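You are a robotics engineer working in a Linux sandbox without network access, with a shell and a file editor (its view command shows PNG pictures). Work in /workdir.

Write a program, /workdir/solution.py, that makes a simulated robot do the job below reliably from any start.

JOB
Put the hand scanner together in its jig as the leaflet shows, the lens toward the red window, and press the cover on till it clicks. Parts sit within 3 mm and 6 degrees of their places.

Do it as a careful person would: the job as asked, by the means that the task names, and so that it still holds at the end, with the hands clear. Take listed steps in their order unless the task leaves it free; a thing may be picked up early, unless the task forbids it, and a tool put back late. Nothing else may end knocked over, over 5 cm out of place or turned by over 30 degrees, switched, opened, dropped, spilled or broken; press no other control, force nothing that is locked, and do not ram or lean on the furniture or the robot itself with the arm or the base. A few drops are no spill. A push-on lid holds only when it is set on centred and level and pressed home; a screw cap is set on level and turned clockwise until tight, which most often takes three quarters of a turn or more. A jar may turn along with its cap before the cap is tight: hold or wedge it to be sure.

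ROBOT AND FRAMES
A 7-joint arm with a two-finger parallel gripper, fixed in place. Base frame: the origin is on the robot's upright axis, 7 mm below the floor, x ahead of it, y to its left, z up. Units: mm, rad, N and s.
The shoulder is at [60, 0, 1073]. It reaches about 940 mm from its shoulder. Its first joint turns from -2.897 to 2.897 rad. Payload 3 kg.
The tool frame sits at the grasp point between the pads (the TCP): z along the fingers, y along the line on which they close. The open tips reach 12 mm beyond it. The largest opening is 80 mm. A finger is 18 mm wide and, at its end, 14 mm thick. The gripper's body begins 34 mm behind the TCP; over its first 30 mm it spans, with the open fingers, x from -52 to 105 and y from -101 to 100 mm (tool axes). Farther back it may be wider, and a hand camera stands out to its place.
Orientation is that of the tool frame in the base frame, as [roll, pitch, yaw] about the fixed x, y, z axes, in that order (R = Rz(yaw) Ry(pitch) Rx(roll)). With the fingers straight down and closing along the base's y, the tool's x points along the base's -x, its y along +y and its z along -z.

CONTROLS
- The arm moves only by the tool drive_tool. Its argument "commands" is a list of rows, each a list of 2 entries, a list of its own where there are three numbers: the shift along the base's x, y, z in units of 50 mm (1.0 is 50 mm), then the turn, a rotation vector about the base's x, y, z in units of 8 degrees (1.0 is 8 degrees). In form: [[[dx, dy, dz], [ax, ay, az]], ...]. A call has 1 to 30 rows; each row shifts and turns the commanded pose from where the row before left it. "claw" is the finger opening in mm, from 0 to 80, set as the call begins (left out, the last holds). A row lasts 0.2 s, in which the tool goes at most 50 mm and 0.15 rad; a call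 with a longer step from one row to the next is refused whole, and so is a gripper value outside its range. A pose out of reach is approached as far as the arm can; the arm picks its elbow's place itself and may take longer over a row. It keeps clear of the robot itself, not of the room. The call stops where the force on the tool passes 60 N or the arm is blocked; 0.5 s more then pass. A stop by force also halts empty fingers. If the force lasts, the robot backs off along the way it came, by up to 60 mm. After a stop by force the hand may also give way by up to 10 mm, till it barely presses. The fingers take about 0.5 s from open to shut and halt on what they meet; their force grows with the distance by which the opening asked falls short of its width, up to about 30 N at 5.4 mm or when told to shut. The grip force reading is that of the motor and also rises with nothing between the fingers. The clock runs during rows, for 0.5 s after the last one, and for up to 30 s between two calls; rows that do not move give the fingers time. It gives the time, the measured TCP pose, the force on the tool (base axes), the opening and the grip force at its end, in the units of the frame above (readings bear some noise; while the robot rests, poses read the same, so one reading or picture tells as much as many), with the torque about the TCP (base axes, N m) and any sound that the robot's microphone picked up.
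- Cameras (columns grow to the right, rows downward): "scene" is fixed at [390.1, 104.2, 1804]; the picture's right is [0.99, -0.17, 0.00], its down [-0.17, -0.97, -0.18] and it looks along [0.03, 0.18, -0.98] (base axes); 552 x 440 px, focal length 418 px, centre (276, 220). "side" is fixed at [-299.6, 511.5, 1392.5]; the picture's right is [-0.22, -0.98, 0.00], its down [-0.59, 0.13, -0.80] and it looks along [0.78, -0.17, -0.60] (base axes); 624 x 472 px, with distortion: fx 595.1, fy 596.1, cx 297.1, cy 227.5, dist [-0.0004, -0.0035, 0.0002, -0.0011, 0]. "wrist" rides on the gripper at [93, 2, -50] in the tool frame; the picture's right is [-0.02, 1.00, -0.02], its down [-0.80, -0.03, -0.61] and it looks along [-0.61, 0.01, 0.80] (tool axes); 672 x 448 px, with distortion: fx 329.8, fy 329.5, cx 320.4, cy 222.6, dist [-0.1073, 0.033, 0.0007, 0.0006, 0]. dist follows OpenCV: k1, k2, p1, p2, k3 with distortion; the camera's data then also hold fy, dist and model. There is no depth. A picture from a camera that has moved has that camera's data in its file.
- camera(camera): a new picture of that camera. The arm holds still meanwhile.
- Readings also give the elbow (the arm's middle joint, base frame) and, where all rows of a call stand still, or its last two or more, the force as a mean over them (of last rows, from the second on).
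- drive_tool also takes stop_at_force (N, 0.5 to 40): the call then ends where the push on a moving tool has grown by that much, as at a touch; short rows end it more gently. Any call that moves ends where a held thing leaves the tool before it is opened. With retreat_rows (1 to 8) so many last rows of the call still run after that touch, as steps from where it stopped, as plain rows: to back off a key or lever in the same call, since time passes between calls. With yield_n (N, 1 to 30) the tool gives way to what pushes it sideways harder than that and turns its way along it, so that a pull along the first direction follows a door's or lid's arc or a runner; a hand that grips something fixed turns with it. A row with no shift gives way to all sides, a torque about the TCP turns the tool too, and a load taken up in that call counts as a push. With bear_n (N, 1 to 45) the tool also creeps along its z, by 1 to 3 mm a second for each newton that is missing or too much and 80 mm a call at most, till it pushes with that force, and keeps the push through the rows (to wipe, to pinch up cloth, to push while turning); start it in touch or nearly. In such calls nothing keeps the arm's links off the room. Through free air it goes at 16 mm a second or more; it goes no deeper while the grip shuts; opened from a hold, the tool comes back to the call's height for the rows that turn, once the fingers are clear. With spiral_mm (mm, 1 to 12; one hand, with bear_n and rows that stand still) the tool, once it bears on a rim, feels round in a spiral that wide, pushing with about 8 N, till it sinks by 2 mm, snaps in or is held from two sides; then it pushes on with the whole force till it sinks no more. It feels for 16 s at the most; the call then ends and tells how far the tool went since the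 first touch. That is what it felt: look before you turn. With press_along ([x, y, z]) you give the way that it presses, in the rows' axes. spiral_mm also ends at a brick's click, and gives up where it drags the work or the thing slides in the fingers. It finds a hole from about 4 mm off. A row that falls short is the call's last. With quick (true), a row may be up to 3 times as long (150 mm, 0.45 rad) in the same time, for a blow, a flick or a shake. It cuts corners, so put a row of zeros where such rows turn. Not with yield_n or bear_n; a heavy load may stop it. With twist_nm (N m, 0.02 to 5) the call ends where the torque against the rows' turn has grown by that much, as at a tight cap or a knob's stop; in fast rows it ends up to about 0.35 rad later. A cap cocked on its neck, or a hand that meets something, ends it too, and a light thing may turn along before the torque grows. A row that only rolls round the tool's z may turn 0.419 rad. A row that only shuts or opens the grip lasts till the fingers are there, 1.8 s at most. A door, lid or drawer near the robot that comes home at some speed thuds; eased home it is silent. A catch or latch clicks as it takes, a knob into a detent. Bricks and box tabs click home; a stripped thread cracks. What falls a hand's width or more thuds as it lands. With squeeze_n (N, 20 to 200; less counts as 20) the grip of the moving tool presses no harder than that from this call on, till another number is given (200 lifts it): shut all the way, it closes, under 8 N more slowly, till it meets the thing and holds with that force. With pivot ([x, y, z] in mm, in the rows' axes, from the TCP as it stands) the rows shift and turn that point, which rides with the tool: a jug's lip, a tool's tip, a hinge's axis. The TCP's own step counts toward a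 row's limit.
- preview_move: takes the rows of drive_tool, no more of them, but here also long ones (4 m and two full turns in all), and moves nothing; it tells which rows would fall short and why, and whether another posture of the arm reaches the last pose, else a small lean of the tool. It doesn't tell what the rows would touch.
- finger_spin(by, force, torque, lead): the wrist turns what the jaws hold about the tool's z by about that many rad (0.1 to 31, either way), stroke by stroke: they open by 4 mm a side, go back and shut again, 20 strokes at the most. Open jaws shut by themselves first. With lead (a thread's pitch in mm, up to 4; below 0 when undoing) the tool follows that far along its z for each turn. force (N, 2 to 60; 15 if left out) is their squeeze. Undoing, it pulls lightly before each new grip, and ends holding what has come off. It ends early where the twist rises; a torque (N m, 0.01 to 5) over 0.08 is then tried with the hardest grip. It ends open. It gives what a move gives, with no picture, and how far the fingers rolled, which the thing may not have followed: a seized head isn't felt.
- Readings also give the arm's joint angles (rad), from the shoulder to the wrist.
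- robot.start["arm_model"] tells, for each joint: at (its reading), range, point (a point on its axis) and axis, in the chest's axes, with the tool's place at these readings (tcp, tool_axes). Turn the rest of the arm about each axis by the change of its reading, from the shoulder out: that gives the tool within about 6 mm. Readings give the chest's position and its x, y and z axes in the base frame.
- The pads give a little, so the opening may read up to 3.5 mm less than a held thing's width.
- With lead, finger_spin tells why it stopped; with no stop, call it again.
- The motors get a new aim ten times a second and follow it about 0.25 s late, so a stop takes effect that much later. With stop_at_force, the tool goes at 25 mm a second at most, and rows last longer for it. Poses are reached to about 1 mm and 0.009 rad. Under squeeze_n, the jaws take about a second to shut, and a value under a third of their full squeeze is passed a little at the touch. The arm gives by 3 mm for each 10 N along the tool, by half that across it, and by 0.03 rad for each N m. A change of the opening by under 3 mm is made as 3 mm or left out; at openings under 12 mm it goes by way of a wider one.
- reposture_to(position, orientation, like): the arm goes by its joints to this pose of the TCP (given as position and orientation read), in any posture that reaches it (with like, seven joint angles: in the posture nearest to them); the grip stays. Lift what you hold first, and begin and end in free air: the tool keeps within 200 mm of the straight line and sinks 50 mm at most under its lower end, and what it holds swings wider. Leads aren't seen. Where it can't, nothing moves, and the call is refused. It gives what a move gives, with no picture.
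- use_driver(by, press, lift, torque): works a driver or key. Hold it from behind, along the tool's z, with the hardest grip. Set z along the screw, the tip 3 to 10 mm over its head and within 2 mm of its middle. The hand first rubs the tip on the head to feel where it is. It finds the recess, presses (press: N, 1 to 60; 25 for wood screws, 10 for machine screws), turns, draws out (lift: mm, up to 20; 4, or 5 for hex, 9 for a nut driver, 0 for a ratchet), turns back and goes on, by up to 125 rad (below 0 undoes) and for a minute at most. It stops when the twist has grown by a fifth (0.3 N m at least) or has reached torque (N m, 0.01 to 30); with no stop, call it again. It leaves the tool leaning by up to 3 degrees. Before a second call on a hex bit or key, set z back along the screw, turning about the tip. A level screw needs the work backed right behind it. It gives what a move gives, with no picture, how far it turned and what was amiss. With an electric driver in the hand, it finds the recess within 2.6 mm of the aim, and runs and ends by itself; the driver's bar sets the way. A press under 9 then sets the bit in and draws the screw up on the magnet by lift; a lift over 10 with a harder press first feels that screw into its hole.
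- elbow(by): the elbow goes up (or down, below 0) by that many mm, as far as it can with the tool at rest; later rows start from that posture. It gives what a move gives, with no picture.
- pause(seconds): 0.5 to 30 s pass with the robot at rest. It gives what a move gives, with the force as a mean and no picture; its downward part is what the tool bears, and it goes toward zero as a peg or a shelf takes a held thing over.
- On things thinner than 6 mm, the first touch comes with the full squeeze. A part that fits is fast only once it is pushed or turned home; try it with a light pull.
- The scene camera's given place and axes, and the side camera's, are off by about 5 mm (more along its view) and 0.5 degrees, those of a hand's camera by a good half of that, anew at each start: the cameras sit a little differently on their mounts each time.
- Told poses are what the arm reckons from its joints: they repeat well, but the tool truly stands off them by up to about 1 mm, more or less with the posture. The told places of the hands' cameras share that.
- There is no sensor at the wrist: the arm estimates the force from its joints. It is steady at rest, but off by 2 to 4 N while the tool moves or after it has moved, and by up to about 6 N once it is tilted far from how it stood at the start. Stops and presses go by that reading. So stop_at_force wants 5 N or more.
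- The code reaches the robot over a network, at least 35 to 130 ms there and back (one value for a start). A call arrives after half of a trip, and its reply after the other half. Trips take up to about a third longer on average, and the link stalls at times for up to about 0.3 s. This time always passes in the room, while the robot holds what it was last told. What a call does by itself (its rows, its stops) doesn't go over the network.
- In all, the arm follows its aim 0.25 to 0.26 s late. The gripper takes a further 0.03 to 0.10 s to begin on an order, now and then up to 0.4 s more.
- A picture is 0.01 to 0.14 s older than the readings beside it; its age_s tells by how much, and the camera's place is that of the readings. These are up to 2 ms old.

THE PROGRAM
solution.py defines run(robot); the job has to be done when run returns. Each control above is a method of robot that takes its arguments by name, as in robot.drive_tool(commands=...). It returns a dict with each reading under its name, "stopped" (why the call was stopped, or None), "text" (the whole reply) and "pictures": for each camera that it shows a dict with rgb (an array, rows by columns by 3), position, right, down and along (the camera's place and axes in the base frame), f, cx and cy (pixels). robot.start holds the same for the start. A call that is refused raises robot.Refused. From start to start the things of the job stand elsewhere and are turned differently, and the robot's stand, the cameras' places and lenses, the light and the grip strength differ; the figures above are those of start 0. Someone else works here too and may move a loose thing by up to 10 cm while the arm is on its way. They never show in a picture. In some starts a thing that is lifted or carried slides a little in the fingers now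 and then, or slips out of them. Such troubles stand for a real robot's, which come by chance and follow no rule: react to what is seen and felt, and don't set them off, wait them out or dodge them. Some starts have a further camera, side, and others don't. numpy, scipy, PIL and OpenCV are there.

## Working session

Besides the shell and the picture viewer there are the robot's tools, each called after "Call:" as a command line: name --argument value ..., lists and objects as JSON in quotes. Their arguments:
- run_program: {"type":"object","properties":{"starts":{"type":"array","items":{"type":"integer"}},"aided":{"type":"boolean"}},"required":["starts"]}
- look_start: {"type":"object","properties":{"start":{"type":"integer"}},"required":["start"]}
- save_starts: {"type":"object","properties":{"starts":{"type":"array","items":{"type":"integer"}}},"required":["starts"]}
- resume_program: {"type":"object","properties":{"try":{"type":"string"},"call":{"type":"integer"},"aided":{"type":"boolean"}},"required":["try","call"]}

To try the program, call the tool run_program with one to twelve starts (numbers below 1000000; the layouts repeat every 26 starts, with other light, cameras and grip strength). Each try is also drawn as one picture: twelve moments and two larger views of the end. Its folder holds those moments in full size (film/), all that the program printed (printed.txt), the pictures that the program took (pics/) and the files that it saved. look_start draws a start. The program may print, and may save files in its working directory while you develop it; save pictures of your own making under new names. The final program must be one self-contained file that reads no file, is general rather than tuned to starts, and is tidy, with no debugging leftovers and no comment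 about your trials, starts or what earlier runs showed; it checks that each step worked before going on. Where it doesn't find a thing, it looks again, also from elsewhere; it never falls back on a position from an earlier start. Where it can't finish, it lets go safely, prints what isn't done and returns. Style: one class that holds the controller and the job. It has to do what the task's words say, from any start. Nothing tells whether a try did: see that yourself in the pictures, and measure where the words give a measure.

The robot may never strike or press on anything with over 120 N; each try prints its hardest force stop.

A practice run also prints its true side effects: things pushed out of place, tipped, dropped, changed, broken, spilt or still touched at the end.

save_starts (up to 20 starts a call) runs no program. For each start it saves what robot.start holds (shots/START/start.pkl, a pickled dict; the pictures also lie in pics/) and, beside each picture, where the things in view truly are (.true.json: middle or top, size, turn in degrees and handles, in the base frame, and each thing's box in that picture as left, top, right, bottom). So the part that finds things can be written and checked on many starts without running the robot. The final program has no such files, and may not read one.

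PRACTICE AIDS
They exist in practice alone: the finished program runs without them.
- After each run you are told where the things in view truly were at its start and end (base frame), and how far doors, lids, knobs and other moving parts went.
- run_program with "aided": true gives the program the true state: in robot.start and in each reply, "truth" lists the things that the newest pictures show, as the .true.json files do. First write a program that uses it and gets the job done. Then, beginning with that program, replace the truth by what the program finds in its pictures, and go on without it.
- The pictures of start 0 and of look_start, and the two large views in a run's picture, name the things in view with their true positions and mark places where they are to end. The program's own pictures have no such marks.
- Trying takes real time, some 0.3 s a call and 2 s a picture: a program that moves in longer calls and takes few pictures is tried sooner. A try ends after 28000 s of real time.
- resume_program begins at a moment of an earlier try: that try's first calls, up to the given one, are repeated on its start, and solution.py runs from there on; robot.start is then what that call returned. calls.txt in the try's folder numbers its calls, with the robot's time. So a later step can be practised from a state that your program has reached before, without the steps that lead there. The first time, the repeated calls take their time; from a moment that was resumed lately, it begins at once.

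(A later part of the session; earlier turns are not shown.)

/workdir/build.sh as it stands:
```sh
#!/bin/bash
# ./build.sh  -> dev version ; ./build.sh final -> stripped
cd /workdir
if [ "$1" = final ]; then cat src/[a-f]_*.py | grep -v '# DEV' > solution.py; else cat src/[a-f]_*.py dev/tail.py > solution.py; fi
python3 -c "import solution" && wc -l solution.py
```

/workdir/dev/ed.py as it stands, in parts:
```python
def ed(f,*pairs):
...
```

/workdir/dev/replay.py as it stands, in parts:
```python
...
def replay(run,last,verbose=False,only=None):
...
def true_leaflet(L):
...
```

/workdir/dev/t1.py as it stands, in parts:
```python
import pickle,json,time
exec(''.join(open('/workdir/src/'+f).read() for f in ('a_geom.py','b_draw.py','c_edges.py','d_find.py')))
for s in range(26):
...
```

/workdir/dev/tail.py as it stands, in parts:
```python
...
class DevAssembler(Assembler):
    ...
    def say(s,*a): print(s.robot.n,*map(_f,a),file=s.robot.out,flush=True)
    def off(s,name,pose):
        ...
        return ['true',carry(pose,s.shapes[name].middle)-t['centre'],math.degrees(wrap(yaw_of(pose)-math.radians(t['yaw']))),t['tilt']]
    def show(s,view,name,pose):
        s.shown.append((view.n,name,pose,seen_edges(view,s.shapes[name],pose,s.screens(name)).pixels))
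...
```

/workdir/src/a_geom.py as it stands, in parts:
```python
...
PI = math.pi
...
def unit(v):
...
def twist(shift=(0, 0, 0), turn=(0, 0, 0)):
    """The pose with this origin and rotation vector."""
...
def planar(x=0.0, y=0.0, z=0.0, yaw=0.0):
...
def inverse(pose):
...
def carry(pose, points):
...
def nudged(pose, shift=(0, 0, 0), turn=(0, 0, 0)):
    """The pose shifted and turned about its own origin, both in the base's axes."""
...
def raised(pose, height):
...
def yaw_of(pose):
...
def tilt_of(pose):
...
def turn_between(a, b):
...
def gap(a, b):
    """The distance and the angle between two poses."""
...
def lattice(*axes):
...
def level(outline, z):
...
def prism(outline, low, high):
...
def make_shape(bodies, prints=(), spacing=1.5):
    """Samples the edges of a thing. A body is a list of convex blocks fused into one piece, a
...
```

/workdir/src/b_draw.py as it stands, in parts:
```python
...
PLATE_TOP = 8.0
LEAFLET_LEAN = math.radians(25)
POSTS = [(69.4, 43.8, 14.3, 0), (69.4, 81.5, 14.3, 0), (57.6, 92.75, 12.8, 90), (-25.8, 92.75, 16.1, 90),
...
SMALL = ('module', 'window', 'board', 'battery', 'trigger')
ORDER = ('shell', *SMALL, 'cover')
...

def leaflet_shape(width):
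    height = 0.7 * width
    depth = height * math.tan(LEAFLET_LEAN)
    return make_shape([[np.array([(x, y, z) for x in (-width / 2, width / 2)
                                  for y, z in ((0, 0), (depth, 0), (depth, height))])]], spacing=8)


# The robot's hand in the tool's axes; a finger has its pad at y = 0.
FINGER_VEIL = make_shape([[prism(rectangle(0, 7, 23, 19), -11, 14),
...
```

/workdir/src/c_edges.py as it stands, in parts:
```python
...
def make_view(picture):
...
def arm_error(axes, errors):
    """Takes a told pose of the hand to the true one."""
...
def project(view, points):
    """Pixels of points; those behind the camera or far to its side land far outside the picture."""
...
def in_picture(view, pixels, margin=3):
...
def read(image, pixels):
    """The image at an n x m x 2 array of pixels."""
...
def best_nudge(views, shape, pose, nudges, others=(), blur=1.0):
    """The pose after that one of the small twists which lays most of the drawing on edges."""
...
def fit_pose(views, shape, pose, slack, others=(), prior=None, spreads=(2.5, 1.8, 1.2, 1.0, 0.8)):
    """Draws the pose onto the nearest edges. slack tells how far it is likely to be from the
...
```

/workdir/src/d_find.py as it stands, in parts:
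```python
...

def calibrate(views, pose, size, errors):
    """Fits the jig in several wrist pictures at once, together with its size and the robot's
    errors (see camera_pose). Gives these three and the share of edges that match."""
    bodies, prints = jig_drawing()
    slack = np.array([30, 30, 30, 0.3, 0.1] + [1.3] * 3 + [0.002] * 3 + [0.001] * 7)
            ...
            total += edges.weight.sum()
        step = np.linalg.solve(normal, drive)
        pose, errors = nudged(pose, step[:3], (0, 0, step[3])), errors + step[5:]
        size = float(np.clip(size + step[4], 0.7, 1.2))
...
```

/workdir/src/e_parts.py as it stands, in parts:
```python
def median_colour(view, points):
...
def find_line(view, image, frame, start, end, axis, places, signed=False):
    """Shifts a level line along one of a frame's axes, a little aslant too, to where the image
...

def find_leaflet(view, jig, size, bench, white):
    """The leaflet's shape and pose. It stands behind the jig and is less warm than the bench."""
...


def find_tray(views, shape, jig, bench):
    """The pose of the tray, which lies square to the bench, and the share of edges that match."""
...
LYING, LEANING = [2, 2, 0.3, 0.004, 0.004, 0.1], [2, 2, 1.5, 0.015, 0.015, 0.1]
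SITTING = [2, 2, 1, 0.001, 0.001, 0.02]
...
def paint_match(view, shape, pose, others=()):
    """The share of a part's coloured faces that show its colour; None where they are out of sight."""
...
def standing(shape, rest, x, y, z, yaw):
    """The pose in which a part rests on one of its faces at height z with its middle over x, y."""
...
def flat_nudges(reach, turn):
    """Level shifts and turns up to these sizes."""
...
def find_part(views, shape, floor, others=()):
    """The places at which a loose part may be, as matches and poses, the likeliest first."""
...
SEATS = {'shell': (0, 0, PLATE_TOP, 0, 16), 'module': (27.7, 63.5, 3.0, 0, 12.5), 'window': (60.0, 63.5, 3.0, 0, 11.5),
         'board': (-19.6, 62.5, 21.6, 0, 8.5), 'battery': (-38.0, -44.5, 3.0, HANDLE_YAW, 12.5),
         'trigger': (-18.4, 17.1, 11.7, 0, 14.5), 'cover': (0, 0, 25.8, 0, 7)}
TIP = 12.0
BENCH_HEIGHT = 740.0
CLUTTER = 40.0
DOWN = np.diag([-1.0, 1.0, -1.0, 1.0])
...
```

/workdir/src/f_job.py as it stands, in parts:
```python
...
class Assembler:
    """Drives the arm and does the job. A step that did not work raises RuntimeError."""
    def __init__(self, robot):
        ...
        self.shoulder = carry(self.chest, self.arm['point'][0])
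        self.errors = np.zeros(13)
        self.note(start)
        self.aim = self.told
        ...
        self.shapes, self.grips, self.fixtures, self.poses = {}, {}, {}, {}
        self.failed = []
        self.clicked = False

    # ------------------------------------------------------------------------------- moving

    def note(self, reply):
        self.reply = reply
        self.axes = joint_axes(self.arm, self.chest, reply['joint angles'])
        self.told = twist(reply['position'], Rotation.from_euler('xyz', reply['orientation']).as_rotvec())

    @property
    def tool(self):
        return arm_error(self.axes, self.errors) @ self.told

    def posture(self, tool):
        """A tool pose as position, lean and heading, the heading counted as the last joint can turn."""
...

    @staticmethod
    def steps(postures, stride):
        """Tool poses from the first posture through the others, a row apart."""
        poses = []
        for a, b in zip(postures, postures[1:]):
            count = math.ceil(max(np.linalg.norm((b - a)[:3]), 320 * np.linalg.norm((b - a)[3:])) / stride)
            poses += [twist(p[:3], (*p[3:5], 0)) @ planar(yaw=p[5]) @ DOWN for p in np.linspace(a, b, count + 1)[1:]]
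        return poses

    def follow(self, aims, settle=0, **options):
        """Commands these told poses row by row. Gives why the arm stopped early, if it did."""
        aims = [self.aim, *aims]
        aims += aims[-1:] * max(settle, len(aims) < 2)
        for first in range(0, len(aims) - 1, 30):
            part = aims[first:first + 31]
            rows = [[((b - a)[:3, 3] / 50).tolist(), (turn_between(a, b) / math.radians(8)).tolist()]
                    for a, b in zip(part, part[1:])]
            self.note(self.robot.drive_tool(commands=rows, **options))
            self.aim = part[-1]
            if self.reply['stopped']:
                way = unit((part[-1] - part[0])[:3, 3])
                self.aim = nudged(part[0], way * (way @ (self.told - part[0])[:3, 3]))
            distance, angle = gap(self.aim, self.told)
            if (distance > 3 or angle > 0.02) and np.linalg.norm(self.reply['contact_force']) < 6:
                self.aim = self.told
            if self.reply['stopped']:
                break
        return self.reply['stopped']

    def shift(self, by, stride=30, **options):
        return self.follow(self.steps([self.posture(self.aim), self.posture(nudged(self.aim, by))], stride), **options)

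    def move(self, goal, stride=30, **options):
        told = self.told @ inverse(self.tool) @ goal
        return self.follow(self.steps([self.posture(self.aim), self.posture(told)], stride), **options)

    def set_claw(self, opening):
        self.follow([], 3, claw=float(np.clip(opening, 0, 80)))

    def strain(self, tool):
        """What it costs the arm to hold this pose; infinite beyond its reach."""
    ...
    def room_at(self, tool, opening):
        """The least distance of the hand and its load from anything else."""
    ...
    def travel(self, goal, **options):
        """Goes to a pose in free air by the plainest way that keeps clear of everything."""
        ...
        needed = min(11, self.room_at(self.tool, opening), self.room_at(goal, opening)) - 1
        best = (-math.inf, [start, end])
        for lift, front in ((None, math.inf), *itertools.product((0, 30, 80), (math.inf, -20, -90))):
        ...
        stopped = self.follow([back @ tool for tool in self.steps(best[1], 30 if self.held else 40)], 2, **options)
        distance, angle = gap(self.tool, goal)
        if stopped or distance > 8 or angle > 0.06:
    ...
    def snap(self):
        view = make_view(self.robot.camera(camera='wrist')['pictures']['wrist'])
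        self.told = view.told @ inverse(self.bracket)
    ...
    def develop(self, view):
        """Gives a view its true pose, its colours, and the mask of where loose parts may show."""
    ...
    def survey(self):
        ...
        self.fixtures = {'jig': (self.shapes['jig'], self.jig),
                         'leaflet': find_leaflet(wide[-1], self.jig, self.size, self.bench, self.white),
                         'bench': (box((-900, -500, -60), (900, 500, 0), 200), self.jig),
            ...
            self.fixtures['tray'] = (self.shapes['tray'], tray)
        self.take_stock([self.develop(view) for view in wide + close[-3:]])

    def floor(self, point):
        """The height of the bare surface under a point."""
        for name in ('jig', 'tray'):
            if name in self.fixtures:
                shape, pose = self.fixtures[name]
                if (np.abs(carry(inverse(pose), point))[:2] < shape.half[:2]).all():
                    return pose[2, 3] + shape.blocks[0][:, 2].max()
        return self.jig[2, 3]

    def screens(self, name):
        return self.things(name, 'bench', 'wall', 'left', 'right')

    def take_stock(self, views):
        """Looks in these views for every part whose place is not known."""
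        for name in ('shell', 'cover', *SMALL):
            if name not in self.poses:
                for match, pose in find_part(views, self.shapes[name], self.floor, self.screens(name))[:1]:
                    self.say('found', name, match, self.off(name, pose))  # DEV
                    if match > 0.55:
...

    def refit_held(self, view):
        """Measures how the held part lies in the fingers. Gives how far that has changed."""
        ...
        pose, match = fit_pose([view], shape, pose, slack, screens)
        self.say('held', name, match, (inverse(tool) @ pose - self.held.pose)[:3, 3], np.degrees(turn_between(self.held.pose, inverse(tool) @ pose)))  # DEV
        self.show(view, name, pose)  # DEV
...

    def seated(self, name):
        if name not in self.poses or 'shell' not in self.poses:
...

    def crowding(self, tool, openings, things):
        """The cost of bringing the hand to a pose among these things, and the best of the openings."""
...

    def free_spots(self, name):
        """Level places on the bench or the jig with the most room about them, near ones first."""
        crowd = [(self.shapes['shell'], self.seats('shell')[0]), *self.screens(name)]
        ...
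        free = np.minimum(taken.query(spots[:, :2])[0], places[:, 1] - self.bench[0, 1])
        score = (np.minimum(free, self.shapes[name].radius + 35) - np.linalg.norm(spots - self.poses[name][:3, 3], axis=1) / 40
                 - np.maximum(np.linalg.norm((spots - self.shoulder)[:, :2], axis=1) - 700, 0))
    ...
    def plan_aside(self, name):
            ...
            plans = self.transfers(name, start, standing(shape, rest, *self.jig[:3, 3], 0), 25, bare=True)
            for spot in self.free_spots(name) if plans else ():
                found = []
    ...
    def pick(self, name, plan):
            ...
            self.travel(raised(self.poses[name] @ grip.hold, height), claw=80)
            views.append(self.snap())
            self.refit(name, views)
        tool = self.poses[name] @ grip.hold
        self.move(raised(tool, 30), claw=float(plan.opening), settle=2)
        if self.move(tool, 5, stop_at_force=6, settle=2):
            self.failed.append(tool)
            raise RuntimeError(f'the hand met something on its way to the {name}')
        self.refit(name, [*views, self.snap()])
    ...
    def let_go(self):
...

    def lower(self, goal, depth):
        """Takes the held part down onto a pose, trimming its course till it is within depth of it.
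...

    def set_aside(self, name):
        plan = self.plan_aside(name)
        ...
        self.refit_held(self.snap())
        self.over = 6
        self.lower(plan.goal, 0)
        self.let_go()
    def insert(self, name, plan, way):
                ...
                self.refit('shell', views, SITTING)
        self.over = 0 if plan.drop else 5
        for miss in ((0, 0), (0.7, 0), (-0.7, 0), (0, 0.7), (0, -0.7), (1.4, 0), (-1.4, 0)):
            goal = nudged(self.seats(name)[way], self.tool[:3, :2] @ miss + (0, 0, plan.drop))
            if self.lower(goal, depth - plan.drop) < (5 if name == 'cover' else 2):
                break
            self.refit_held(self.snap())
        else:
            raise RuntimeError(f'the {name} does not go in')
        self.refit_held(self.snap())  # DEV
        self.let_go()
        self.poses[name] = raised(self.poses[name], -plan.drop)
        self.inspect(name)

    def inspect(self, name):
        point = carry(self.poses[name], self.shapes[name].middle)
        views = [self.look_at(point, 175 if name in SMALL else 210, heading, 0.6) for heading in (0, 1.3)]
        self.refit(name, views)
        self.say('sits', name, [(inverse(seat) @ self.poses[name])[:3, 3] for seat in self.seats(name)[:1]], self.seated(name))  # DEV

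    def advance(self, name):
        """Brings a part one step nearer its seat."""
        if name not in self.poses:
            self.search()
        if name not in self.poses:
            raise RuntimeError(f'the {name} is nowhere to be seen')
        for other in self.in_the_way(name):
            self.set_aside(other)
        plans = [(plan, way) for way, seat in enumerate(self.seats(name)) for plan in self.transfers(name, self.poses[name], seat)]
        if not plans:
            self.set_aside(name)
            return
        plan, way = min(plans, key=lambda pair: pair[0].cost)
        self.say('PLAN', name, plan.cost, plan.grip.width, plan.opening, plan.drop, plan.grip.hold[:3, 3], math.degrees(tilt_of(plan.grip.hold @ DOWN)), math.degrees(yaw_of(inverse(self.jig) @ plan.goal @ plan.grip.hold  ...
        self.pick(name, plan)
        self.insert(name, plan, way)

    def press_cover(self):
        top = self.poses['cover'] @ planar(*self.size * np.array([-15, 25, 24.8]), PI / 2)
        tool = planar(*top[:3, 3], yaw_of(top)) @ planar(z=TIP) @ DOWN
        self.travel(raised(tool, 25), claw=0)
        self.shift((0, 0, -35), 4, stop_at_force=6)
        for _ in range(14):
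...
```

```bash
cd /workdir; export OMP_NUM_THREADS=1 OPENBLAS_NUM_THREADS=1; cat dev/ed.py
python3 - <<'E'
import sys; sys.path.insert(0,'dev')
from ed import ed
ed('b_draw.py',"LEAFLET_LEAN = math.radians(25)","LEAFLET_LEAN = math.radians(18)",
("def leaflet_shape","# The robot's hand"),'''def leaflet_shape(width):
    section = width * np.array([(0, 0), (0.32, 0), (0.7 * math.tan(LEAFLET_LEAN), 0.7)])
    return make_shape([[prism(section, -width / 2, width / 2)[:, [2, 0, 1]]]], spacing=6)


''')
ed('e_parts.py',("def find_leaflet","def find_tray"),'''def find_leaflet(views, jig, size, bench, white):
    """The leaflet's shape and pose. Its foot is where the bench behind the jig turns less warm in
    the last view; its sides are the outermost long edges in its plane."""
    view = views[-1]
    logs = np.log((view.image + 3) / white)
    wood = np.log(median_colour(view, carry(jig, level(lattice(range(-200, 200, 5), [bench[0, 1] + 8]), 0))) / white)
    warmth = (logs[..., 0] - logs[..., 2]) / max(wood[0] - wood[2], 0.1)
    paper = np.float32((warmth > -0.25) & (warmth < 0.7) & (logs[..., 2] > wood[2] - 0.2))
    foot, slant = find_line(view, paper, jig, (-200, 0, 0), (200, 0, 0), 1, np.arange(108 * size, 200), True)
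    frame = jig @ planar(y=foot - 5, yaw=slant)
    xs = np.arange(0.85 * bench[0, 0], 0.85 * bench[1, 0])
    face = carry(frame @ twist(turn=(-LEAFLET_LEAN, 0, 0)), lattice(xs, [0], range(4, 200, 2))).reshape(len(xs), -1, 3)
    score = np.zeros(len(xs))
    for view in views:
        pixels = project(view, face)
        colours = ndimage.median_filter(read(np.log(view.image + 15), pixels), (11, 1, 1))
        change = np.abs(np.roll(colours, 3, 0) - np.roll(colours, -3, 0)).max(2)
        score += (in_picture(view, pixels) * (np.minimum(change / 0.1, 1) - 0.7)).sum(1)
    low = xs[(xs < -100) & (score >= min(0.6 * score[xs < -100].max(), score[xs < -100].max()))][0] + 2
    high = xs[(xs > 100) & (score >= min(0.6 * score[xs > 100].max(), score[xs > 100].max()))][-1] - 2
    shape = leaflet_shape(high - low)
    shape.score = xs, score  # DEV
    return shape, fit_pose(views, shape, frame @ planar(x=(low + high) / 2), [2, 2, 0.1, 1e-4, 1e-4, 0.01])[0]


''')
ed('f_job.py',"find_leaflet(wide[-1],","find_leaflet(wide,")
E
./build.sh; cat > dev/t7.py <<'E'
from replay import *
import matplotlib; matplotlib.use('Agg'); import matplotlib.pyplot as plt
plt.figure(figsize=(14,5))
for r in sys.argv[1:]:
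    V=[]
    def only(a):
        def ts(views): V.extend(views); raise End
        a.take_stock=ts
    a,L=replay(r,30,only=only); P,w,d,h=true_leaflet(L)
    S,Q=a.fixtures['leaflet']; print('true',(inverse(a.jig)@P)[:3,3],w,'est',(inverse(a.jig)@Q)[:3,3],2*S.half[0],math.degrees(yaw_of(inverse(a.jig)@Q)),a.bench.ravel())
    plt.plot(*S.score)
plt.savefig('v/a.png',dpi=70)
E
python3 dev/t7.py 012_start0 012_start1
```

```text
def ed(f,*pairs):
    f='/workdir/src/'+f; s=open(f).read()
    for a,b in zip(pairs[::2],pairs[1::2]):
        if isinstance(a,tuple):
            i=s.index(a[0]); j=s.index(a[1],i+1) if a[1] else len(s); s=s[:i]+b+s[j:]
        else:
            assert s.count(a)==1,(s.count(a),a); s=s.replace(a,b)
    open(f,'w').write(s)
1407 solution.pyTraceback (most recent call last):
  File "/workdir/dev/t7.py", line 2, in <module>
    import matplotlib; matplotlib.use('Agg'); import matplotlib.pyplot as plt
    ^^^^^^^^^^^^^^^^^
ModuleNotFoundError: No module named 'matplotlib'
```

```bash
cd /workdir; export OMP_NUM_THREADS=1 OPENBLAS_NUM_THREADS=1; cat > dev/t7.py <<'E'
from replay import *
for r in sys.argv[1:]:
    V=[]
    def only(a):
        def ts(views): V.extend(views); raise End
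        a.take_stock=ts
    a,L=replay(r,30,only=only); P,w,d,h=true_leaflet(L); x=(inverse(a.jig)@P)[0,3]
    S,Q=a.fixtures['leaflet']; print('true',(inverse(a.jig)@P)[:3,3],w,'est',(inverse(a.jig)@Q)[:3,3],2*S.half[0],round(math.degrees(yaw_of(inverse(a.jig)@Q)),1),a.bench.ravel())
    xs,sc=S.score; pk=np.flatnonzero(sc==ndimage.maximum_filter1d(sc,15)); pk=pk[np.argsort(-sc[pk])][:10]; print('  ',round(x-w/2),round(x+w/2),[(int(xs[i]),int(sc[i])) for i in pk])
E
python3 dev/t7.py 012_start0 012_start1
```

```text
true [-36.8 104.2   0. ] 423.0 est [ 52.4 103.1  -0. ] 604.0 0.1 [-418. -140.  419.  243.]
   -248 175 [(-249, 67), (173, 52), (355, 37), (-354, 16), (154, -1), (72, -8), (87, -34), (-221, -57), (-203, -58), (-58, -63)]
true [-13.9 123.9   2.7] 403.0 est [-13.5 127.4   0. ] 406.0 0.9 [-418. -141.  419.  243.]
   -215 188 [(-217, 90), (186, 76), (-355, 29), (172, 16), (354, 6), (90, -35), (105, -42), (-35, -47), (-169, -48), (-13, -53)]
```

```bash
cd /workdir; export OMP_NUM_THREADS=1 OPENBLAS_NUM_THREADS=1; cp -r src src_ctx2; python3 - <<'E'
import sys; sys.path.insert(0,'dev')
from ed import ed
ed('e_parts.py',
"its sides are the outermost long edges in its plane","its sides are the longest edges in its plane",
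("        change = np.abs(np.roll(colours","    return shape, fit_pose(views, shape, frame"),'''        change = np.abs(ndimage.correlate1d(colours, [-1, 0, 0, 0, 0, 0, 1], 0)).max(2)
        score += (in_picture(view, pixels) * (np.minimum(change / 0.1, 1) - 0.7)).sum(1)
    low, high = (xs[side][score[side].argmax()] for side in (xs < -100, xs > 100))
    shape = leaflet_shape(high - low + 4)
''')
ed('d_find.py',
("def calibrate","    bodies, prints"),'''def calibrate(views, pose, size, errors, touches=()):
    """Fits the jig in several wrist pictures at once, together with its size and the robot's
    errors (see camera_pose). A touch is the arm's axes and a told point on the jig's plate.
    Gives pose, size, errors and the share of edges that match."""
''',
'''        step = np.linalg.solve(normal, drive)
        pose, errors''','''        for axes, told in touches:
            tip = carry(arm_error(axes, errors), told)
            row = np.r_[0, 0, 1, 0, PLATE_TOP, np.zeros(6), [np.cross(tip - point, axis)[2] for point, axis in axes]]
            normal += 400 * np.outer(row, row)
            drive += 400 * row * (tip[2] - pose[2, 3] - size * PLATE_TOP)
        step = np.linalg.solve(normal, drive)
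        pose, errors''')
ed('e_parts.py',"TIP = 12.0\n",'''# The parts that have to be pressed home, and the points on their tops to press.
PUSH_FITS = {'battery': [(0, 0, 39.5)], 'cover': [(-15, 25, 24.8), (15, 63, 24.8), (-38, -44, 26.1)]}
TIP = 12.0
''')
ed('f_job.py',
'''        self.failed = []
''','''        self.lost, self.failed = {}, []
''',
'''        self.reply = reply
''','''        self.reply = reply
        self.clicked |= any(sound in str(reply.get('heard')) for sound in ('snap', 'click'))
''',
("    @staticmethod\n    def steps","    def set_claw"),'''    @staticmethod
    def steps(start, end, stride):
        """Tool poses from one posture to another, a row apart."""
        count = math.ceil(max(np.linalg.norm((end - start)[:3]), 320 * np.linalg.norm((end - start)[3:])) / stride)
        return [twist(p[:3], (*p[3:5], 0)) @ planar(yaw=p[5]) @ DOWN for p in np.linspace(start, end, count + 1)[1:]]

    def follow(self, aims, settle=0, **options):
        """Commands these told poses row by row. Gives why the arm stopped early, if it did."""
        aims, stopped = [self.aim, *aims], ''
        aims += aims[-1:] * max(settle, len(aims) < 2)
        while len(aims) > 1 and not stopped:
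            part, aims = aims[:31], aims[30:]
            rows = [[((b - a)[:3, 3] / 50).tolist(), (turn_between(a, b) / math.radians(8)).tolist()]
                    for a, b in zip(part, part[1:])]
            self.note(self.robot.drive_tool(commands=rows, **options))
            self.aim, stopped = part[-1], self.reply['stopped'] or ''
            if stopped:
                way = unit((part[-1] - part[0])[:3, 3])
                self.aim = nudged(part[0], way * (way @ (self.told - part[0])[:3, 3]))
            distance, angle = gap(self.aim, self.told)
            if 'measured' in stopped or (distance > 3 or angle > 0.02) and (stopped or self.force < 6):
                self.aim = self.told
            if self.held and ('left the tool' in stopped or self.reply['grip_width'] < 0.3 * self.held.width):
                name, self.lost[self.held.name], self.held = self.held.name, self.tool[:3, 3], None
                raise RuntimeError(f'the {name} slipped out of the fingers')
        return stopped

    def shift(self, by, stride=30, **options):
        return self.follow(self.steps(self.posture(self.aim), self.posture(nudged(self.aim, by)), stride), **options)

    def move(self, goal, stride=30, **options):
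        told = self.told @ inverse(self.tool) @ goal
        return self.follow(self.steps(self.posture(self.aim), self.posture(told), stride), **options)

    def sink(self, depth, force):
        """Goes down slowly till the push has grown by a force, at most by depth, and eases off."""
        stopped = self.shift((0, 0, -depth), 2, stop_at_force=force)
        if (self.told - self.aim)[2, 3] > 1.5:
            self.shift((0, 0, (self.told - self.aim)[2, 3]), 5)
        return stopped

    def touch(self, point):
        """Sets the shut fingertips down on a point. Gives whether they met something."""
        self.travel(planar(*point, yaw_of(self.jig) + PI / 2) @ planar(z=TIP + 15) @ DOWN, claw=0)
        return self.sink(27, 6)

''',
'''    def posture(self''','''    @property
    def force(self):
        return np.linalg.norm(self.reply['contact_force'])

    def posture(self''',
("        best = (-math.inf, [start, end])","        distance, angle = gap(self.tool, goal)"),'''        best = (-math.inf, [])
        for lift, front in ((None, math.inf), *itertools.product((0, 30, 80), (math.inf, -20, -90))):
            corners, route, room = [start, start.copy(), end.copy(), end], [], needed
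            for corner in corners[1:3]:
                corner[2] = corner[2] if lift is None else max(start[2], end[2]) + lift
                corner[:3] -= self.jig[:3, 1] * max(0, carry(inverse(self.jig), corner[:3])[1] - front)
            for a, b in zip(corners, corners[1:]):
                leg = self.steps(a, b, 15 if self.held else 20)
                route += leg + 2 * leg[-1:]
            for tool in route:
                room = min(room, self.room_at(tool, opening), math.inf if self.strain(tool) < math.inf else needed - 3)
                if room <= best[0]:
                    break
            best = max(best, (room, route), key=lambda way: way[0])
            if room >= needed:
                break
        if best[0] < needed: self.say('tight route', best[0], needed)  # DEV
        back = self.told @ inverse(self.tool)
        stopped = self.follow([back @ tool for tool in best[1][1::2]], 2, **options)
''',
'''        self.take_stock([self.develop(view) for view in wide + close[-3:]])
''','''        self.take_stock([self.develop(view) for view in wide + close[-3:]])
        self.search(*ORDER)
        self.feel_height(wide + close)

    def feel_height(self, views):
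        """Touches the jig's plate where it is bare, and corrects all that was measured in the views."""
        spots = carry(self.jig, self.size * lattice(range(40, -50, -20), range(-40, 30, 20), [PLATE_TOP]))
        spot = max(spots, key=lambda spot: self.room_at(planar(*spot, yaw_of(self.jig) + PI / 2) @ planar(z=28) @ DOWN, 0))
        touched = self.touch(spot) and abs(self.tool[2, 3] - TIP - spot[2]) < 6
        touches = [(self.axes, carry(self.told, (0, 0, TIP + 0.5)))]
        self.say('touched', touched, self.tool[2, 3] - TIP - 0.5 - spot[2])  # DEV
        self.shift((0, 0, 80))
        if touched:
            jig, _, self.errors, match = calibrate(views, self.jig, self.size, self.errors, touches)
            self.say('calibrated', match, _ - self.size, self.errors[:3], jig[2, 3], (jig - self.jig)[:3, 3])  # DEV
            self.jig, change = jig, jig @ inverse(self.jig)
            self.poses = {name: change @ pose for name, pose in self.poses.items()}
            self.fixtures = {name: (shape, change @ pose) for name, (shape, pose) in self.fixtures.items()}
        self.surveyed()  # DEV
''',
("    def take_stock","    def refit_held"),'''    def forget(self, name):
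        self.lost[name] = carry(self.poses.pop(name), self.shapes[name].middle)

    def take_stock(self, views):
        """Gives up the loose parts that these views show to be gone, and looks for all missing ones."""
        for name, pose in list(self.poses.items()):
            shape, screens = self.shapes[name], self.screens(name)
            shares = [(paint_match(view, shape, pose, screens), view) for view in views]
            clear = [view for share, view in shares if share is not None]
            if clear: self.say('still', name, [share for share, _ in shares if share is not None], fit_pose(clear, shape, pose, LYING, screens)[1])  # DEV
            if (clear and not self.seated(name) and max(share or 0 for share, _ in shares) < 0.75
                    and fit_pose(clear, shape, pose, LYING, screens)[1] < 0.35):
                self.say('GONE', name)  # DEV
                self.forget(name)
        for name in ('shell', 'cover', *SMALL):
            if name not in self.poses:
                for match, pose in find_part(views, self.shapes[name], self.floor, self.screens(name))[:1]:
                    self.say('found', name, match, self.off(name, pose))  # DEV
                    if match > 0.55:
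                        self.poses[name] = pose
                        self.lost.pop(name, None)

    def search(self, *wanted):
        """Looks where parts were lost, and all over the bench till the wanted ones are found."""
        def look_round(spot, distance, headings):
            spot = np.r_[spot[:2], self.jig[2, 3] + 15]
            self.take_stock([self.look_at(spot, distance, heading, 0.6) for heading in headings])

        while self.lost:
            look_round(self.lost.popitem()[1], 250, (-1.2, 1.2, 0))
        for x, y in ((0, 0), (-200, -50), (-360, -50), (-330, 150), (200, -50), (360, -50), (330, 150)):
            if not self.poses.keys() >= set(wanted):
                look_round(carry(self.jig, (x, y, 0)), 280, (-0.7, 0.7))

    def refit(self, name, views, slack=LEANING):
        """Follows a part from where it was into the last view and sharpens its pose with all."""
        shape, screens = self.shapes[name], self.screens(name)
        pose = best_nudge(views[-1:], shape, self.poses[name], flat_nudges(3, 3 / shape.radius), screens)
        pose = fit_pose(views, shape, pose, slack if len(views) > 1 else LYING, screens)[0]
        match = fit_pose(views[-1:], shape, pose, LYING, screens, spreads=(0.8,))[1]
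        self.say('refit', name, match, paint_match(views[-1], shape, pose, screens), (pose - self.poses[name])[:3, 3], math.degrees(tilt_of(pose)))  # DEV
        self.show(views[-1], name, pose)  # DEV
        if match < 0.42:
            self.forget(name)
            raise RuntimeError(f'the {name} is not where it was')
        self.poses[name] = pose

''',
"self.say('held', name, match, ","self.say('held', name, match, paint_match(view, shape, pose, screens), ",
("    def seated","    def crowding"),'''    def seated(self, name, above=0.0):
        """Whether a part is in its seat, or up to so far above it."""
        if name not in self.poses or 'shell' not in self.poses:
            return False
        middle, pose = self.shapes[name].middle, self.poses[name]
        seat = min(self.seats(name), key=lambda seat: gap(seat, pose)[1])
        miss = carry(pose, middle) - carry(seat, middle)
        miss[2] -= np.clip(miss[2], 0, above)
        return np.linalg.norm(miss) < 2.5 and gap(seat, pose)[1] < math.radians((5 if name in SMALL else 1.5) + above / 3)

''',
'''            views.append(self.snap())
            self.refit(name, views)
        tool =''','''            views.append(self.snap())
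            self.refit(name, views)
        known = dict(self.poses)
        self.take_stock(views[-2:])
        if any(self.poses.get(other) is not known.get(other) for other in ORDER):
            raise RuntimeError(f'something near the {name} has been moved')
        tool =''',
("    def lower","    def set_aside"),'''    def lower(self, goal, depth, beyond=6):
        """Takes the held part gently down onto a pose, trimming its course till it is within depth
        of it. Gives how far above that pose it came to rest."""
        tool = goal @ inverse(self.held.pose)
        self.move(raised(tool, depth + 3), 8, settle=2)
        for _ in range(3):
            miss = (goal - self.tool @ self.held.pose)[:3, 3]
            if np.abs(miss[:2]).max() < 0.6:
                break
            self.shift(np.round(miss) * (1, 1, 0), settle=1)
        self.say('aimed', (inverse(goal) @ self.tool @ self.held.pose)[:3, 3], np.degrees(turn_between(goal, self.tool @ self.held.pose)))  # DEV
        self.sink(self.height_over(goal) + beyond, 6)
        self.say('lowered', (inverse(goal) @ self.tool @ self.held.pose)[:3, 3], bool(self.reply['stopped']), self.reply['contact_force'])  # DEV
        return self.height_over(goal)

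    def height_over(self, goal):
        return (self.tool @ self.held.pose - goal)[2, 3]

''',
"        self.over = 6\n","",
("        self.over = 0 if plan.drop",None),'''        for miss in ((0, 0), (0.7, 0), (-0.7, 0), (0, 0.7), (0, -0.7), (1.4, 0), (-1.4, 0)):
            goal = nudged(self.seats(name)[way], self.tool[:3, :2] @ miss + (0, 0, plan.drop))
            height = self.lower(goal, depth - plan.drop, 0 if plan.drop else 6)
            if not plan.drop and 1.5 < height < (depth + 1 if name == 'battery' else depth - 3):
                force = 32 if name == 'battery' else 14
                self.sink(height + force / 2 + 3, force)
                self.say('pushed', (inverse(goal) @ self.tool @ self.held.pose)[:3, 3], self.reply['contact_force'])  # DEV
            self.refit_held(self.snap())
            if self.height_over(goal) < (depth - 3 if name in PUSH_FITS else 2):
                break
        else:
            raise RuntimeError(f'the {name} does not go in')
        self.let_go()
        self.poses[name] = raised(self.poses[name], -plan.drop)
        self.inspect(name)

    def inspect(self, name):
        point = carry(self.poses[name], self.shapes[name].middle)
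        views = [self.look_at(point, 185 if name in SMALL else 215, heading, 0.6) for heading in (-0.5, 0.9)]
        self.refit(name, views)
        self.say('sits', name, [(inverse(seat) @ self.poses[name])[:3, 3] for seat in self.seats(name)[:1]], math.degrees(min(gap(seat, self.poses[name])[1] for seat in self.seats(name))), self.seated(name), self.off(name, self.poses[name]))  # DEV

    def press(self, name):
        """Pushes a part home with the fingertips, harder and harder, till it clicks or the push is firm."""
        for spot in PUSH_FITS[name]:
            if not self.touch(carry(self.poses[name], self.size * np.array(spot))):
                self.forget(name)
                raise RuntimeError(f'the {name} is not there to be pressed')
            for _ in range(20):
                if self.force < (15 if self.clicked else 50):
                    self.shift((0, 0, -2), 1, settle=1)
            self.say('pressed', self.tool[2, 3] - TIP - carry(self.seats(name)[0], self.size * np.array(spot))[2], self.reply['contact_force'], self.clicked)  # DEV
            self.shift((0, 0, 20 + (self.told - self.aim)[2, 3]), 8)
            if self.clicked:
                break
        self.inspect(name)

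    # --------------------------------------------------------------------------- step by step

    def done(self, name):
        return self.seated(name) and (name not in PUSH_FITS or name in self.pressed)

    def advance(self, name):
        """Brings a part one step nearer to being done."""
        self.search(name)
        if name not in self.poses:
            raise RuntimeError(f'the {name} is nowhere to be seen')
        if name in PUSH_FITS and name not in self.pressed and self.seated(name, SEATS[name][4]):
            self.press(name)
            self.pressed.add(name)
            return
        self.pressed.discard(name)
        self.clicked = False
        for other in self.in_the_way(name):
            self.set_aside(other)
        plans = [(plan, way) for way, seat in enumerate(self.seats(name)) for plan in self.transfers(name, self.poses[name], seat)]
        if not plans:
            self.set_aside(name)
            return
        plan, way = min(plans, key=lambda pair: pair[0].cost)
        self.say('PLAN', name, plan.cost, plan.grip.width, plan.opening, plan.drop, plan.grip.hold[:3, 3], math.degrees(tilt_of(plan.grip.hold @ DOWN)), math.degrees(yaw_of(inverse(self.jig) @ plan.goal @ plan.grip.hold @ DOWN)))  # DEV
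        self.pick(name, plan)
        self.insert(name, plan, way)

    def back_off(self):
        """Sets down in the open what the hand still holds, and takes the hand up."""
        self.shift((0, 0, max(0, self.jig[2, 3] + 110 - self.aim[2, 3])), 10)
        if self.held:
            shape, pose = self.shapes[self.held.name], self.tool @ self.held.pose
            spot = self.free_spots(self.held.name, pose)[0]
            goal = standing(shape, pose, *spot[:2], self.floor(spot), 0)
            self.travel(raised(goal, 30) @ inverse(self.held.pose))
            self.sink(40, 6)
            self.let_go()
            self.back_off()

    def persist(self, step, *arguments):
        """Runs a step and backs off if it fails. Gives whether it worked."""
        try:
            step(*arguments)
            return True
        except (RuntimeError, self.robot.Refused) as trouble:
            print(f'Trouble: {trouble}.')
            self.say('TROUBLE', trouble)  # DEV
        for _ in range(3):
            try:
                self.back_off()
                break
            except (RuntimeError, self.robot.Refused) as trouble:
                print(f'Trouble: {trouble}.')
                self.say('TROUBLE', trouble)  # DEV
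        return False

    def work(self):
        tries = dict.fromkeys(ORDER, 0)
        if any(self.persist(self.survey) for _ in range(3)):
            while not all(map(self.done, ORDER)) and max(tries.values()) < 10:
                name = next(name for name in ORDER if not self.done(name))
                tries[name] += 1
                self.persist(self.advance, name)
        missing = [name for name in ORDER if not self.done(name)]
        print(f'Not done: {", ".join(missing)} not in place.' if missing else
              'Done: the scanner is together.' if self.clicked else 'Not done: the cover did not click.')


def run(robot):
    Assembler(robot).work()
''',
"        self.clicked = False\n\n    # ---","        self.pressed, self.clicked = set(), False\n\n    # ---",
'''    def free_spots(self, name):
        """Level places on the bench or the jig with the most room about them, near ones first."""''','''    def free_spots(self, name, pose):
        """Level places for a part with the most room about them, those near a pose first."""''',
"np.linalg.norm(spots - self.poses[name][:3, 3], axis=1) / 40","np.linalg.norm(spots - pose[:3, 3], axis=1) / 40",
"self.free_spots(name) if plans","self.free_spots(name, start) if plans",
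)
s=open('dev/tail.py').read()
s=s.replace("    def show(",'''    def surveyed(s):
        t=s.robot.truth.get('leaflet'); S,Q=s.fixtures['leaflet']
        if t:
            w,d,h=t['size']; P=planar(*t['centre'],math.radians(t['yaw']))@planar(0,-d/2,-h/2)
            s.say('leaflet err',(inverse(P)@Q)[:3,3],2*S.half[0]-w,math.degrees(yaw_of(inverse(P)@Q)))
        s.say('bench',s.bench.ravel(),'leaflet',(inverse(s.jig)@Q)[:2,3],2*S.half[0],'tray',(inverse(s.jig)@s.fixtures['tray'][1])[:2,3] if 'tray' in s.fixtures else None)
        for n in s.poses: s.say('at',n,s.off(n,s.poses[n]))
    def show(''')
open('dev/tail.py','w').write(s)
E
./build.sh
```

```text
1512 solution.py
```

```bash
cd /workdir; export OMP_NUM_THREADS=1 OPENBLAS_NUM_THREADS=1; python3 - <<'E'
import sys; sys.path.insert(0,'dev')
from ed import ed
ed('f_job.py',
"        self.pressed, self.clicked = set(), False\n\n    # ---","\n    # ---",
"        self.errors = np.zeros(13)\n","        self.errors, self.pressed, self.clicked = np.zeros(13), set(), False\n",
'''        self.reply = reply
        self.clicked |= any(sound in str(reply.get('heard')) for sound in ('snap', 'click'))
''','''        self.reply = self.listen(reply)
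''',
'''    def note(self''','''    def listen(self, reply):
        self.clicked |= any(sound in str(reply.get('heard')) for sound in ('snap', 'click'))
        return reply

    def note(self''',
"make_view(self.robot.camera(camera='wrist')['pictures']","make_view(self.listen(self.robot.camera(camera='wrist'))['pictures']",
'''        return self.seated(name) and (name not in PUSH_FITS or name in self.pressed)
''','''        if name == 'cover':
            return name in self.pressed and self.clicked
        return self.seated(name) and (name not in PUSH_FITS or name in self.pressed)

    def ready_for_cover(self):
        """Looks whether all parts still sit before the cover hides them."""
        middle = carry(self.jig, self.size * np.array([10, 30, 30]))
        views = [self.look_at(middle, 220, heading, tilt) for heading, tilt in ((-0.6, 0.5), (0.9, 0.5))]
        self.refit('shell', views, SITTING)
        for name in SMALL:
            self.refit(name, views)
        return all(map(self.done, ORDER[:-1]))
''',
'''            self.press(name)
            self.pressed.add(name)
            return
''','''            self.press(name)
            return
        if name == 'cover' and not self.seated(name, SEATS[name][4]) and not self.ready_for_cover():
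            return
''',
'''        if not plans:
            self.set_aside(name)''','''        if not plans or name == 'cover' and self.seated(name, SEATS[name][4]):
            self.set_aside(name)''',
'''                break
        self.inspect(name)

    # ---''','''                break
        self.pressed.add(name)
        self.inspect(name)

    # ---''')
E
./build.sh; python3 dev/t7.py 012_start0 012_start1 2>&1 | grep true; cat > dev/sum.sh <<'E'
#!/bin/bash
# short summary of runs NNN
for d in /workdir/runs/$1_start*; do echo "== $(basename $d): $(tail -1 $d/printed.txt)"; grep -E "TROUBLE|!!|GONE|Error|tight|aside|pushed|pressed|cpu|touched|leaflet err${2:+|$2}" $d/say.txt | cut -c1-130; done
E
chmod +x dev/sum.sh
```

```text
1527 solution.py
true [-36.8 104.2   0. ] 423.0 est [-36.2 104.3  -0. ] 427.0 0.4 [-418. -140.  419.  243.]
```

Call:
run_program --starts '[1,2,3,4]' --aided true

```text
start 1: the program ran to its end; ended at 409 s after 225 calls; force stops 0; side effects: none; picture: runs/014_start1/film.png
truly, at the start (base frame, mm): lower scanner shell middle [501.0, 381.0, 750.0], turned -47.0 degrees; silver scan module middle [49.0, 628.0, 753.0], turned 83.0 degrees; blue battery pack middle [261.0, 788.0, 753.0], turned -75.0 degrees; red scanner window middle [543.0, 252.0, 758.0], turned 64.0 degrees; green circuit board middle [660.0, 462.0, 742.0], turned -97.0 degrees; teal scanner trigger middle [704.0, 271.0, 747.0], turned 54.0 degrees; scanner cover middle [185.0, 618.0, 746.0], turned -136.0 degrees; shoelace pack middle [650.0, 136.0, 743.0], turned 24.0 degrees; button tin middle [553.0, -64.0, 743.0], turned -89.0 degrees; brown order box inner wall middle [711.0, -28.0, 735.0], turned to -0.0 degrees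 (shut 90.0, open 0.0)
truly, at the end (base frame, mm): lower scanner shell middle [361.0, 499.0, 758.0], turned -41.0 degrees; silver scan module middle [427.0, 526.0, 764.0], turned -41.0 degrees; blue battery pack middle [303.0, 491.0, 765.0], turned -55.0 degrees; red scanner window middle [450.0, 505.0, 766.0], turned 139.0 degrees; green circuit board middle [388.0, 558.0, 772.0], turned -41.0 degrees; teal scanner trigger middle [364.0, 510.0, 766.0], turned -43.0 degrees; scanner cover middle [185.0, 618.0, 746.0], turned -136.0 degrees; scanner leaflet middle [475.0, 650.0, 872.0], turned -41.0 degrees; light switch rocker middle [709.0, 517.0, 1186.0], turned to 7.0 degrees (shut -7.0, open 7.0)
truly, parts that move: brown order box inner wall turns from 90 (shut) to 0 (open) degrees: -0 at the start, -0 to -0 on the way, -0 at the end; brown order box wall top turns from 90 (shut) to 0 (open) degrees: -0 at the start, -0 to -0 on the way, -0 at the end; brown order box front wall turns from 90 (shut) to 0 (open) degrees: -0 at the start, -0 to -0 on the way, -0 at the end; brown order box left front ear turns from 90 (shut) to 0 (open) degrees: -0 at the start, -0 to -0 on the way, -0 at the end; light switch rocker turns from -7 (shut) to 7 (open) degrees: 7 at the start, 7 to 7 on the way, 7 at the end; brown order box right front ear turns from 90 (shut) to 0 (open) degrees: -0 at the start, -0 to -0 on the way, -0 at the end; brown order box left side turns from 90 (shut) to 0 (open) degrees: 0 at the start, 0 to 0 on the way, 0 at the end
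Trouble: there is no way to take the window as it lies.
Trouble: there is no way to take the window as it lies.
Trouble: there is no way to take the window as it lies.
Trouble: there is no way to take the window as it lies.
Trouble: there is no way to take the window as it lies.
Trouble: there is no way to take the window as it lies.
Trouble: there is no way to take the window as it lies.
Trouble: there is no way to take the window as it lies.
Trouble: there is no way to take the window as it lies.
Not done: window, cover not in place.

start 2: the program ran to its end; ended at 258 s after 113 calls; force stops 0; side effects: none; picture: runs/014_start2/film.png
truly, at the start (base frame, mm): lower scanner shell middle [406.0, 509.0, 752.0], turned 35.0 degrees; silver scan module middle [297.0, 622.0, 755.0], turned -92.0 degrees; blue battery pack middle [375.0, 725.0, 755.0], turned 33.0 degrees; red scanner window middle [589.0, 65.0, 760.0], turned 24.0 degrees; green circuit board middle [670.0, 68.0, 745.0], turned 70.0 degrees; teal scanner trigger middle [761.0, 93.0, 749.0], turned 174.0 degrees; scanner cover middle [582.0, 191.0, 749.0], turned 97.0 degrees; scanner leaflet middle [644.0, 455.0, 887.0], turned -58.0 degrees
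truly, at the end (base frame, mm): lower scanner shell middle [489.0, 357.0, 760.0], turned -58.0 degrees; silver scan module middle [554.0, 364.0, 766.0], turned -58.0 degrees; blue battery pack middle [375.0, 725.0, 755.0], turned 33.0 degrees; red scanner window middle [569.0, 341.0, 767.0], turned 122.0 degrees; green circuit board middle [670.0, 68.0, 745.0], turned 70.0 degrees; teal scanner trigger middle [761.0, 93.0, 749.0], turned 174.0 degrees; scanner cover middle [582.0, 191.0, 749.0], turned 97.0 degrees; scanner leaflet middle [644.0, 455.0, 887.0], turned -58.0 degrees; light switch rocker middle [827.0, 275.0, 1190.0], turned to 7.0 degrees (shut -7.0, open 7.0)
truly, parts that move: brown order box inner wall turns from 90 (shut) to 0 (open) degrees: -0 at the start, -0 to -0 on the way, -0 at the end; brown order box wall top turns from 90 (shut) to 0 (open) degrees: -0 at the start, -0 to -0 on the way, -0 at the end; brown order box front wall turns from 90 (shut) to 0 (open) degrees: -0 at the start, -0 to -0 on the way, -0 at the end; brown order box left front ear turns from 90 (shut) to 0 (open) degrees: -0 at the start, -0 to -0 on the way, -0 at the end; light switch rocker turns from -7 (shut) to 7 (open) degrees: 7 at the start, 7 to 7 on the way, 7 at the end; brown order box right front ear turns from 90 (shut) to 0 (open) degrees: -0 at the start, -0 to -0 on the way, -0 at the end
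Trouble: there is no way to take the window as it lies.
Trouble: there is no way to take the window as it lies.
Trouble: there is no way to take the window as it lies.
Trouble: there is no way to take the window as it lies.
Trouble: there is no way to take the window as it lies.
Trouble: there is no way to take the window as it lies.
Trouble: there is no way to take the window as it lies.
Trouble: there is no way to take the window as it lies.
Trouble: there is no way to take the window as it lies.
Not done: window, board, battery, trigger, cover not in place.

start 3: the program ran to its end; ended at 391 s after 227 calls; force stops 0; side effects: none; picture: runs/014_start3/film.png
truly, at the start (base frame, mm): lower scanner shell middle [654.0, 342.0, 755.0], turned 100.0 degrees; silver scan module middle [769.0, 206.0, 758.0], turned 46.0 degrees; blue battery pack middle [438.0, 768.0, 758.0], turned -63.0 degrees; red scanner window middle [661.0, 211.0, 763.0], turned 50.0 degrees; green circuit board middle [762.0, 140.0, 748.0], turned 148.0 degrees; teal scanner trigger middle [266.0, 676.0, 752.0], turned 131.0 degrees; scanner cover middle [348.0, 575.0, 752.0], turned -109.0 degrees; button tin middle [654.0, -108.0, 750.0], turned 9.0 degrees
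truly, at the end (base frame, mm): lower scanner shell middle [513.0, 466.0, 763.0], turned -46.0 degrees; silver scan module middle [575.0, 488.0, 769.0], turned -45.0 degrees; blue battery pack middle [395.0, 858.0, 758.0], turned -64.0 degrees; red scanner window middle [593.0, 467.0, 770.0], turned 135.0 degrees; green circuit board middle [542.0, 520.0, 776.0], turned -46.0 degrees; teal scanner trigger middle [266.0, 676.0, 752.0], turned 131.0 degrees; scanner cover middle [348.0, 575.0, 752.0], turned -109.0 degrees; steel roller middle [120.0, 839.0, 764.0], turned 44.0 degrees; scanner leaflet middle [654.0, 582.0, 892.0], turned -47.0 degrees; steel roller middle [74.0, 795.0, 764.0], turned 44.0 degrees; blue brake roller middle [28.0, 751.0, 764.0], turned -136.0 degrees; steel roller middle [-19.0, 705.0, 764.0], turned 44.0 degrees
truly, parts that move: brown order box inner wall turns from 90 (shut) to 0 (open) degrees: -0 at the start, -0 to -0 on the way, -0 at the end; brown order box wall top turns from 90 (shut) to 0 (open) degrees: -0 at the start, -0 to -0 on the way, -0 at the end; brown order box front wall turns from 90 (shut) to 0 (open) degrees: -0 at the start, -0 to -0 on the way, -0 at the end; light switch rocker turns from -7 (shut) to 7 (open) degrees: 7 at the start, 7 to 7 on the way, 7 at the end; brown order box left front ear turns from 90 (shut) to 0 (open) degrees: -0 at the start, -0 to -0 on the way, -0 at the end; brown order box left side turns from 90 (shut) to 0 (open) degrees: 0 at the start, 0 to 0 on the way, 0 at the end; brown order box right front ear turns from 90 (shut) to 0 (open) degrees: -0 at the start, -0 to -0 on the way, -0 at the end
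Trouble: the board is not where it was.
Trouble: the board does not lie in the fingers as it should.
Trouble: the board slipped out of the fingers.
Trouble: the board slipped out of the fingers.
Trouble: the battery is not where it was.
Trouble: there is no way to take the battery as it lies.
Trouble: there is no way to take the battery as it lies.
Trouble: there is no way to take the battery as it lies.
Trouble: there is no way to take the battery as it lies.
Trouble: there is no way to take the battery as it lies.
Trouble: there is no way to take the battery as it lies.
Trouble: there is no way to take the battery as it lies.
Trouble: there is no way to take the battery as it lies.
Trouble: there is no way to take the battery as it lies.
Not done: battery, trigger, cover not in place.

start 4: the program ran to its end; ended at 440 s after 270 calls; force stops 0; side effects: none; picture: runs/014_start4/film.png
truly, at the start (base frame, mm): lower scanner shell middle [367.0, 605.0, 761.0], turned 44.0 degrees; silver scan module middle [384.0, 784.0, 764.0], turned -169.0 degrees; blue battery pack middle [780.0, 298.0, 764.0], turned 1.0 degrees; red scanner window middle [586.0, 174.0, 769.0], turned 50.0 degrees; green circuit board middle [694.0, 231.0, 755.0], turned -92.0 degrees; teal scanner trigger middle [302.0, 756.0, 759.0], turned 97.0 degrees; scanner cover middle [530.0, 289.0, 758.0], turned -64.0 degrees; button tin middle [579.0, -99.0, 757.0], turned 1.0 degrees; shoelace pack middle [698.0, 7.0, 757.0], turned -3.0 degrees; brown order box inner wall middle [690.0, -139.0, 749.0], turned to -0.0 degrees (shut 90.0, open 0.0)
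truly, at the end (base frame, mm): lower scanner shell middle [457.0, 448.0, 769.0], turned -53.0 degrees; silver scan module middle [517.0, 460.0, 774.0], turned -53.0 degrees; blue battery pack middle [407.0, 452.0, 775.0], turned -67.0 degrees; red scanner window middle [532.0, 440.0, 775.0], turned 127.0 degrees; green circuit board middle [491.0, 495.0, 781.0], turned -53.0 degrees; teal scanner trigger middle [462.0, 457.0, 776.0], turned -55.0 degrees; scanner cover middle [457.0, 448.0, 788.0], turned -53.0 degrees; scanner leaflet middle [610.0, 541.0, 897.0], turned -52.0 degrees; light switch rocker middle [800.0, 395.0, 1200.0], turned to 7.0 degrees (shut -7.0, open 7.0)
truly, parts that move: brown order box inner wall turns from 90 (shut) to 0 (open) degrees: -0 at the start, -0 to -0 on the way, -0 at the end; brown order box front wall turns from 90 (shut) to 0 (open) degrees: -0 at the start, -0 to -0 on the way, -0 at the end; brown order box right front ear turns from 90 (shut) to 0 (open) degrees: -0 at the start, -0 to -0 on the way, -0 at the end; brown order box wall top turns from 90 (shut) to 0 (open) degrees: -0 at the start, -0 to -0 on the way, -0 at the end; brown order box left front ear turns from 90 (shut) to 0 (open) degrees: -0 at the start, -0 to -0 on the way, -0 at the end; light switch rocker turns from -7 (shut) to 7 (open) degrees: 7 at the start, 7 to 7 on the way, 7 at the end
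Done: the scanner is together.
```

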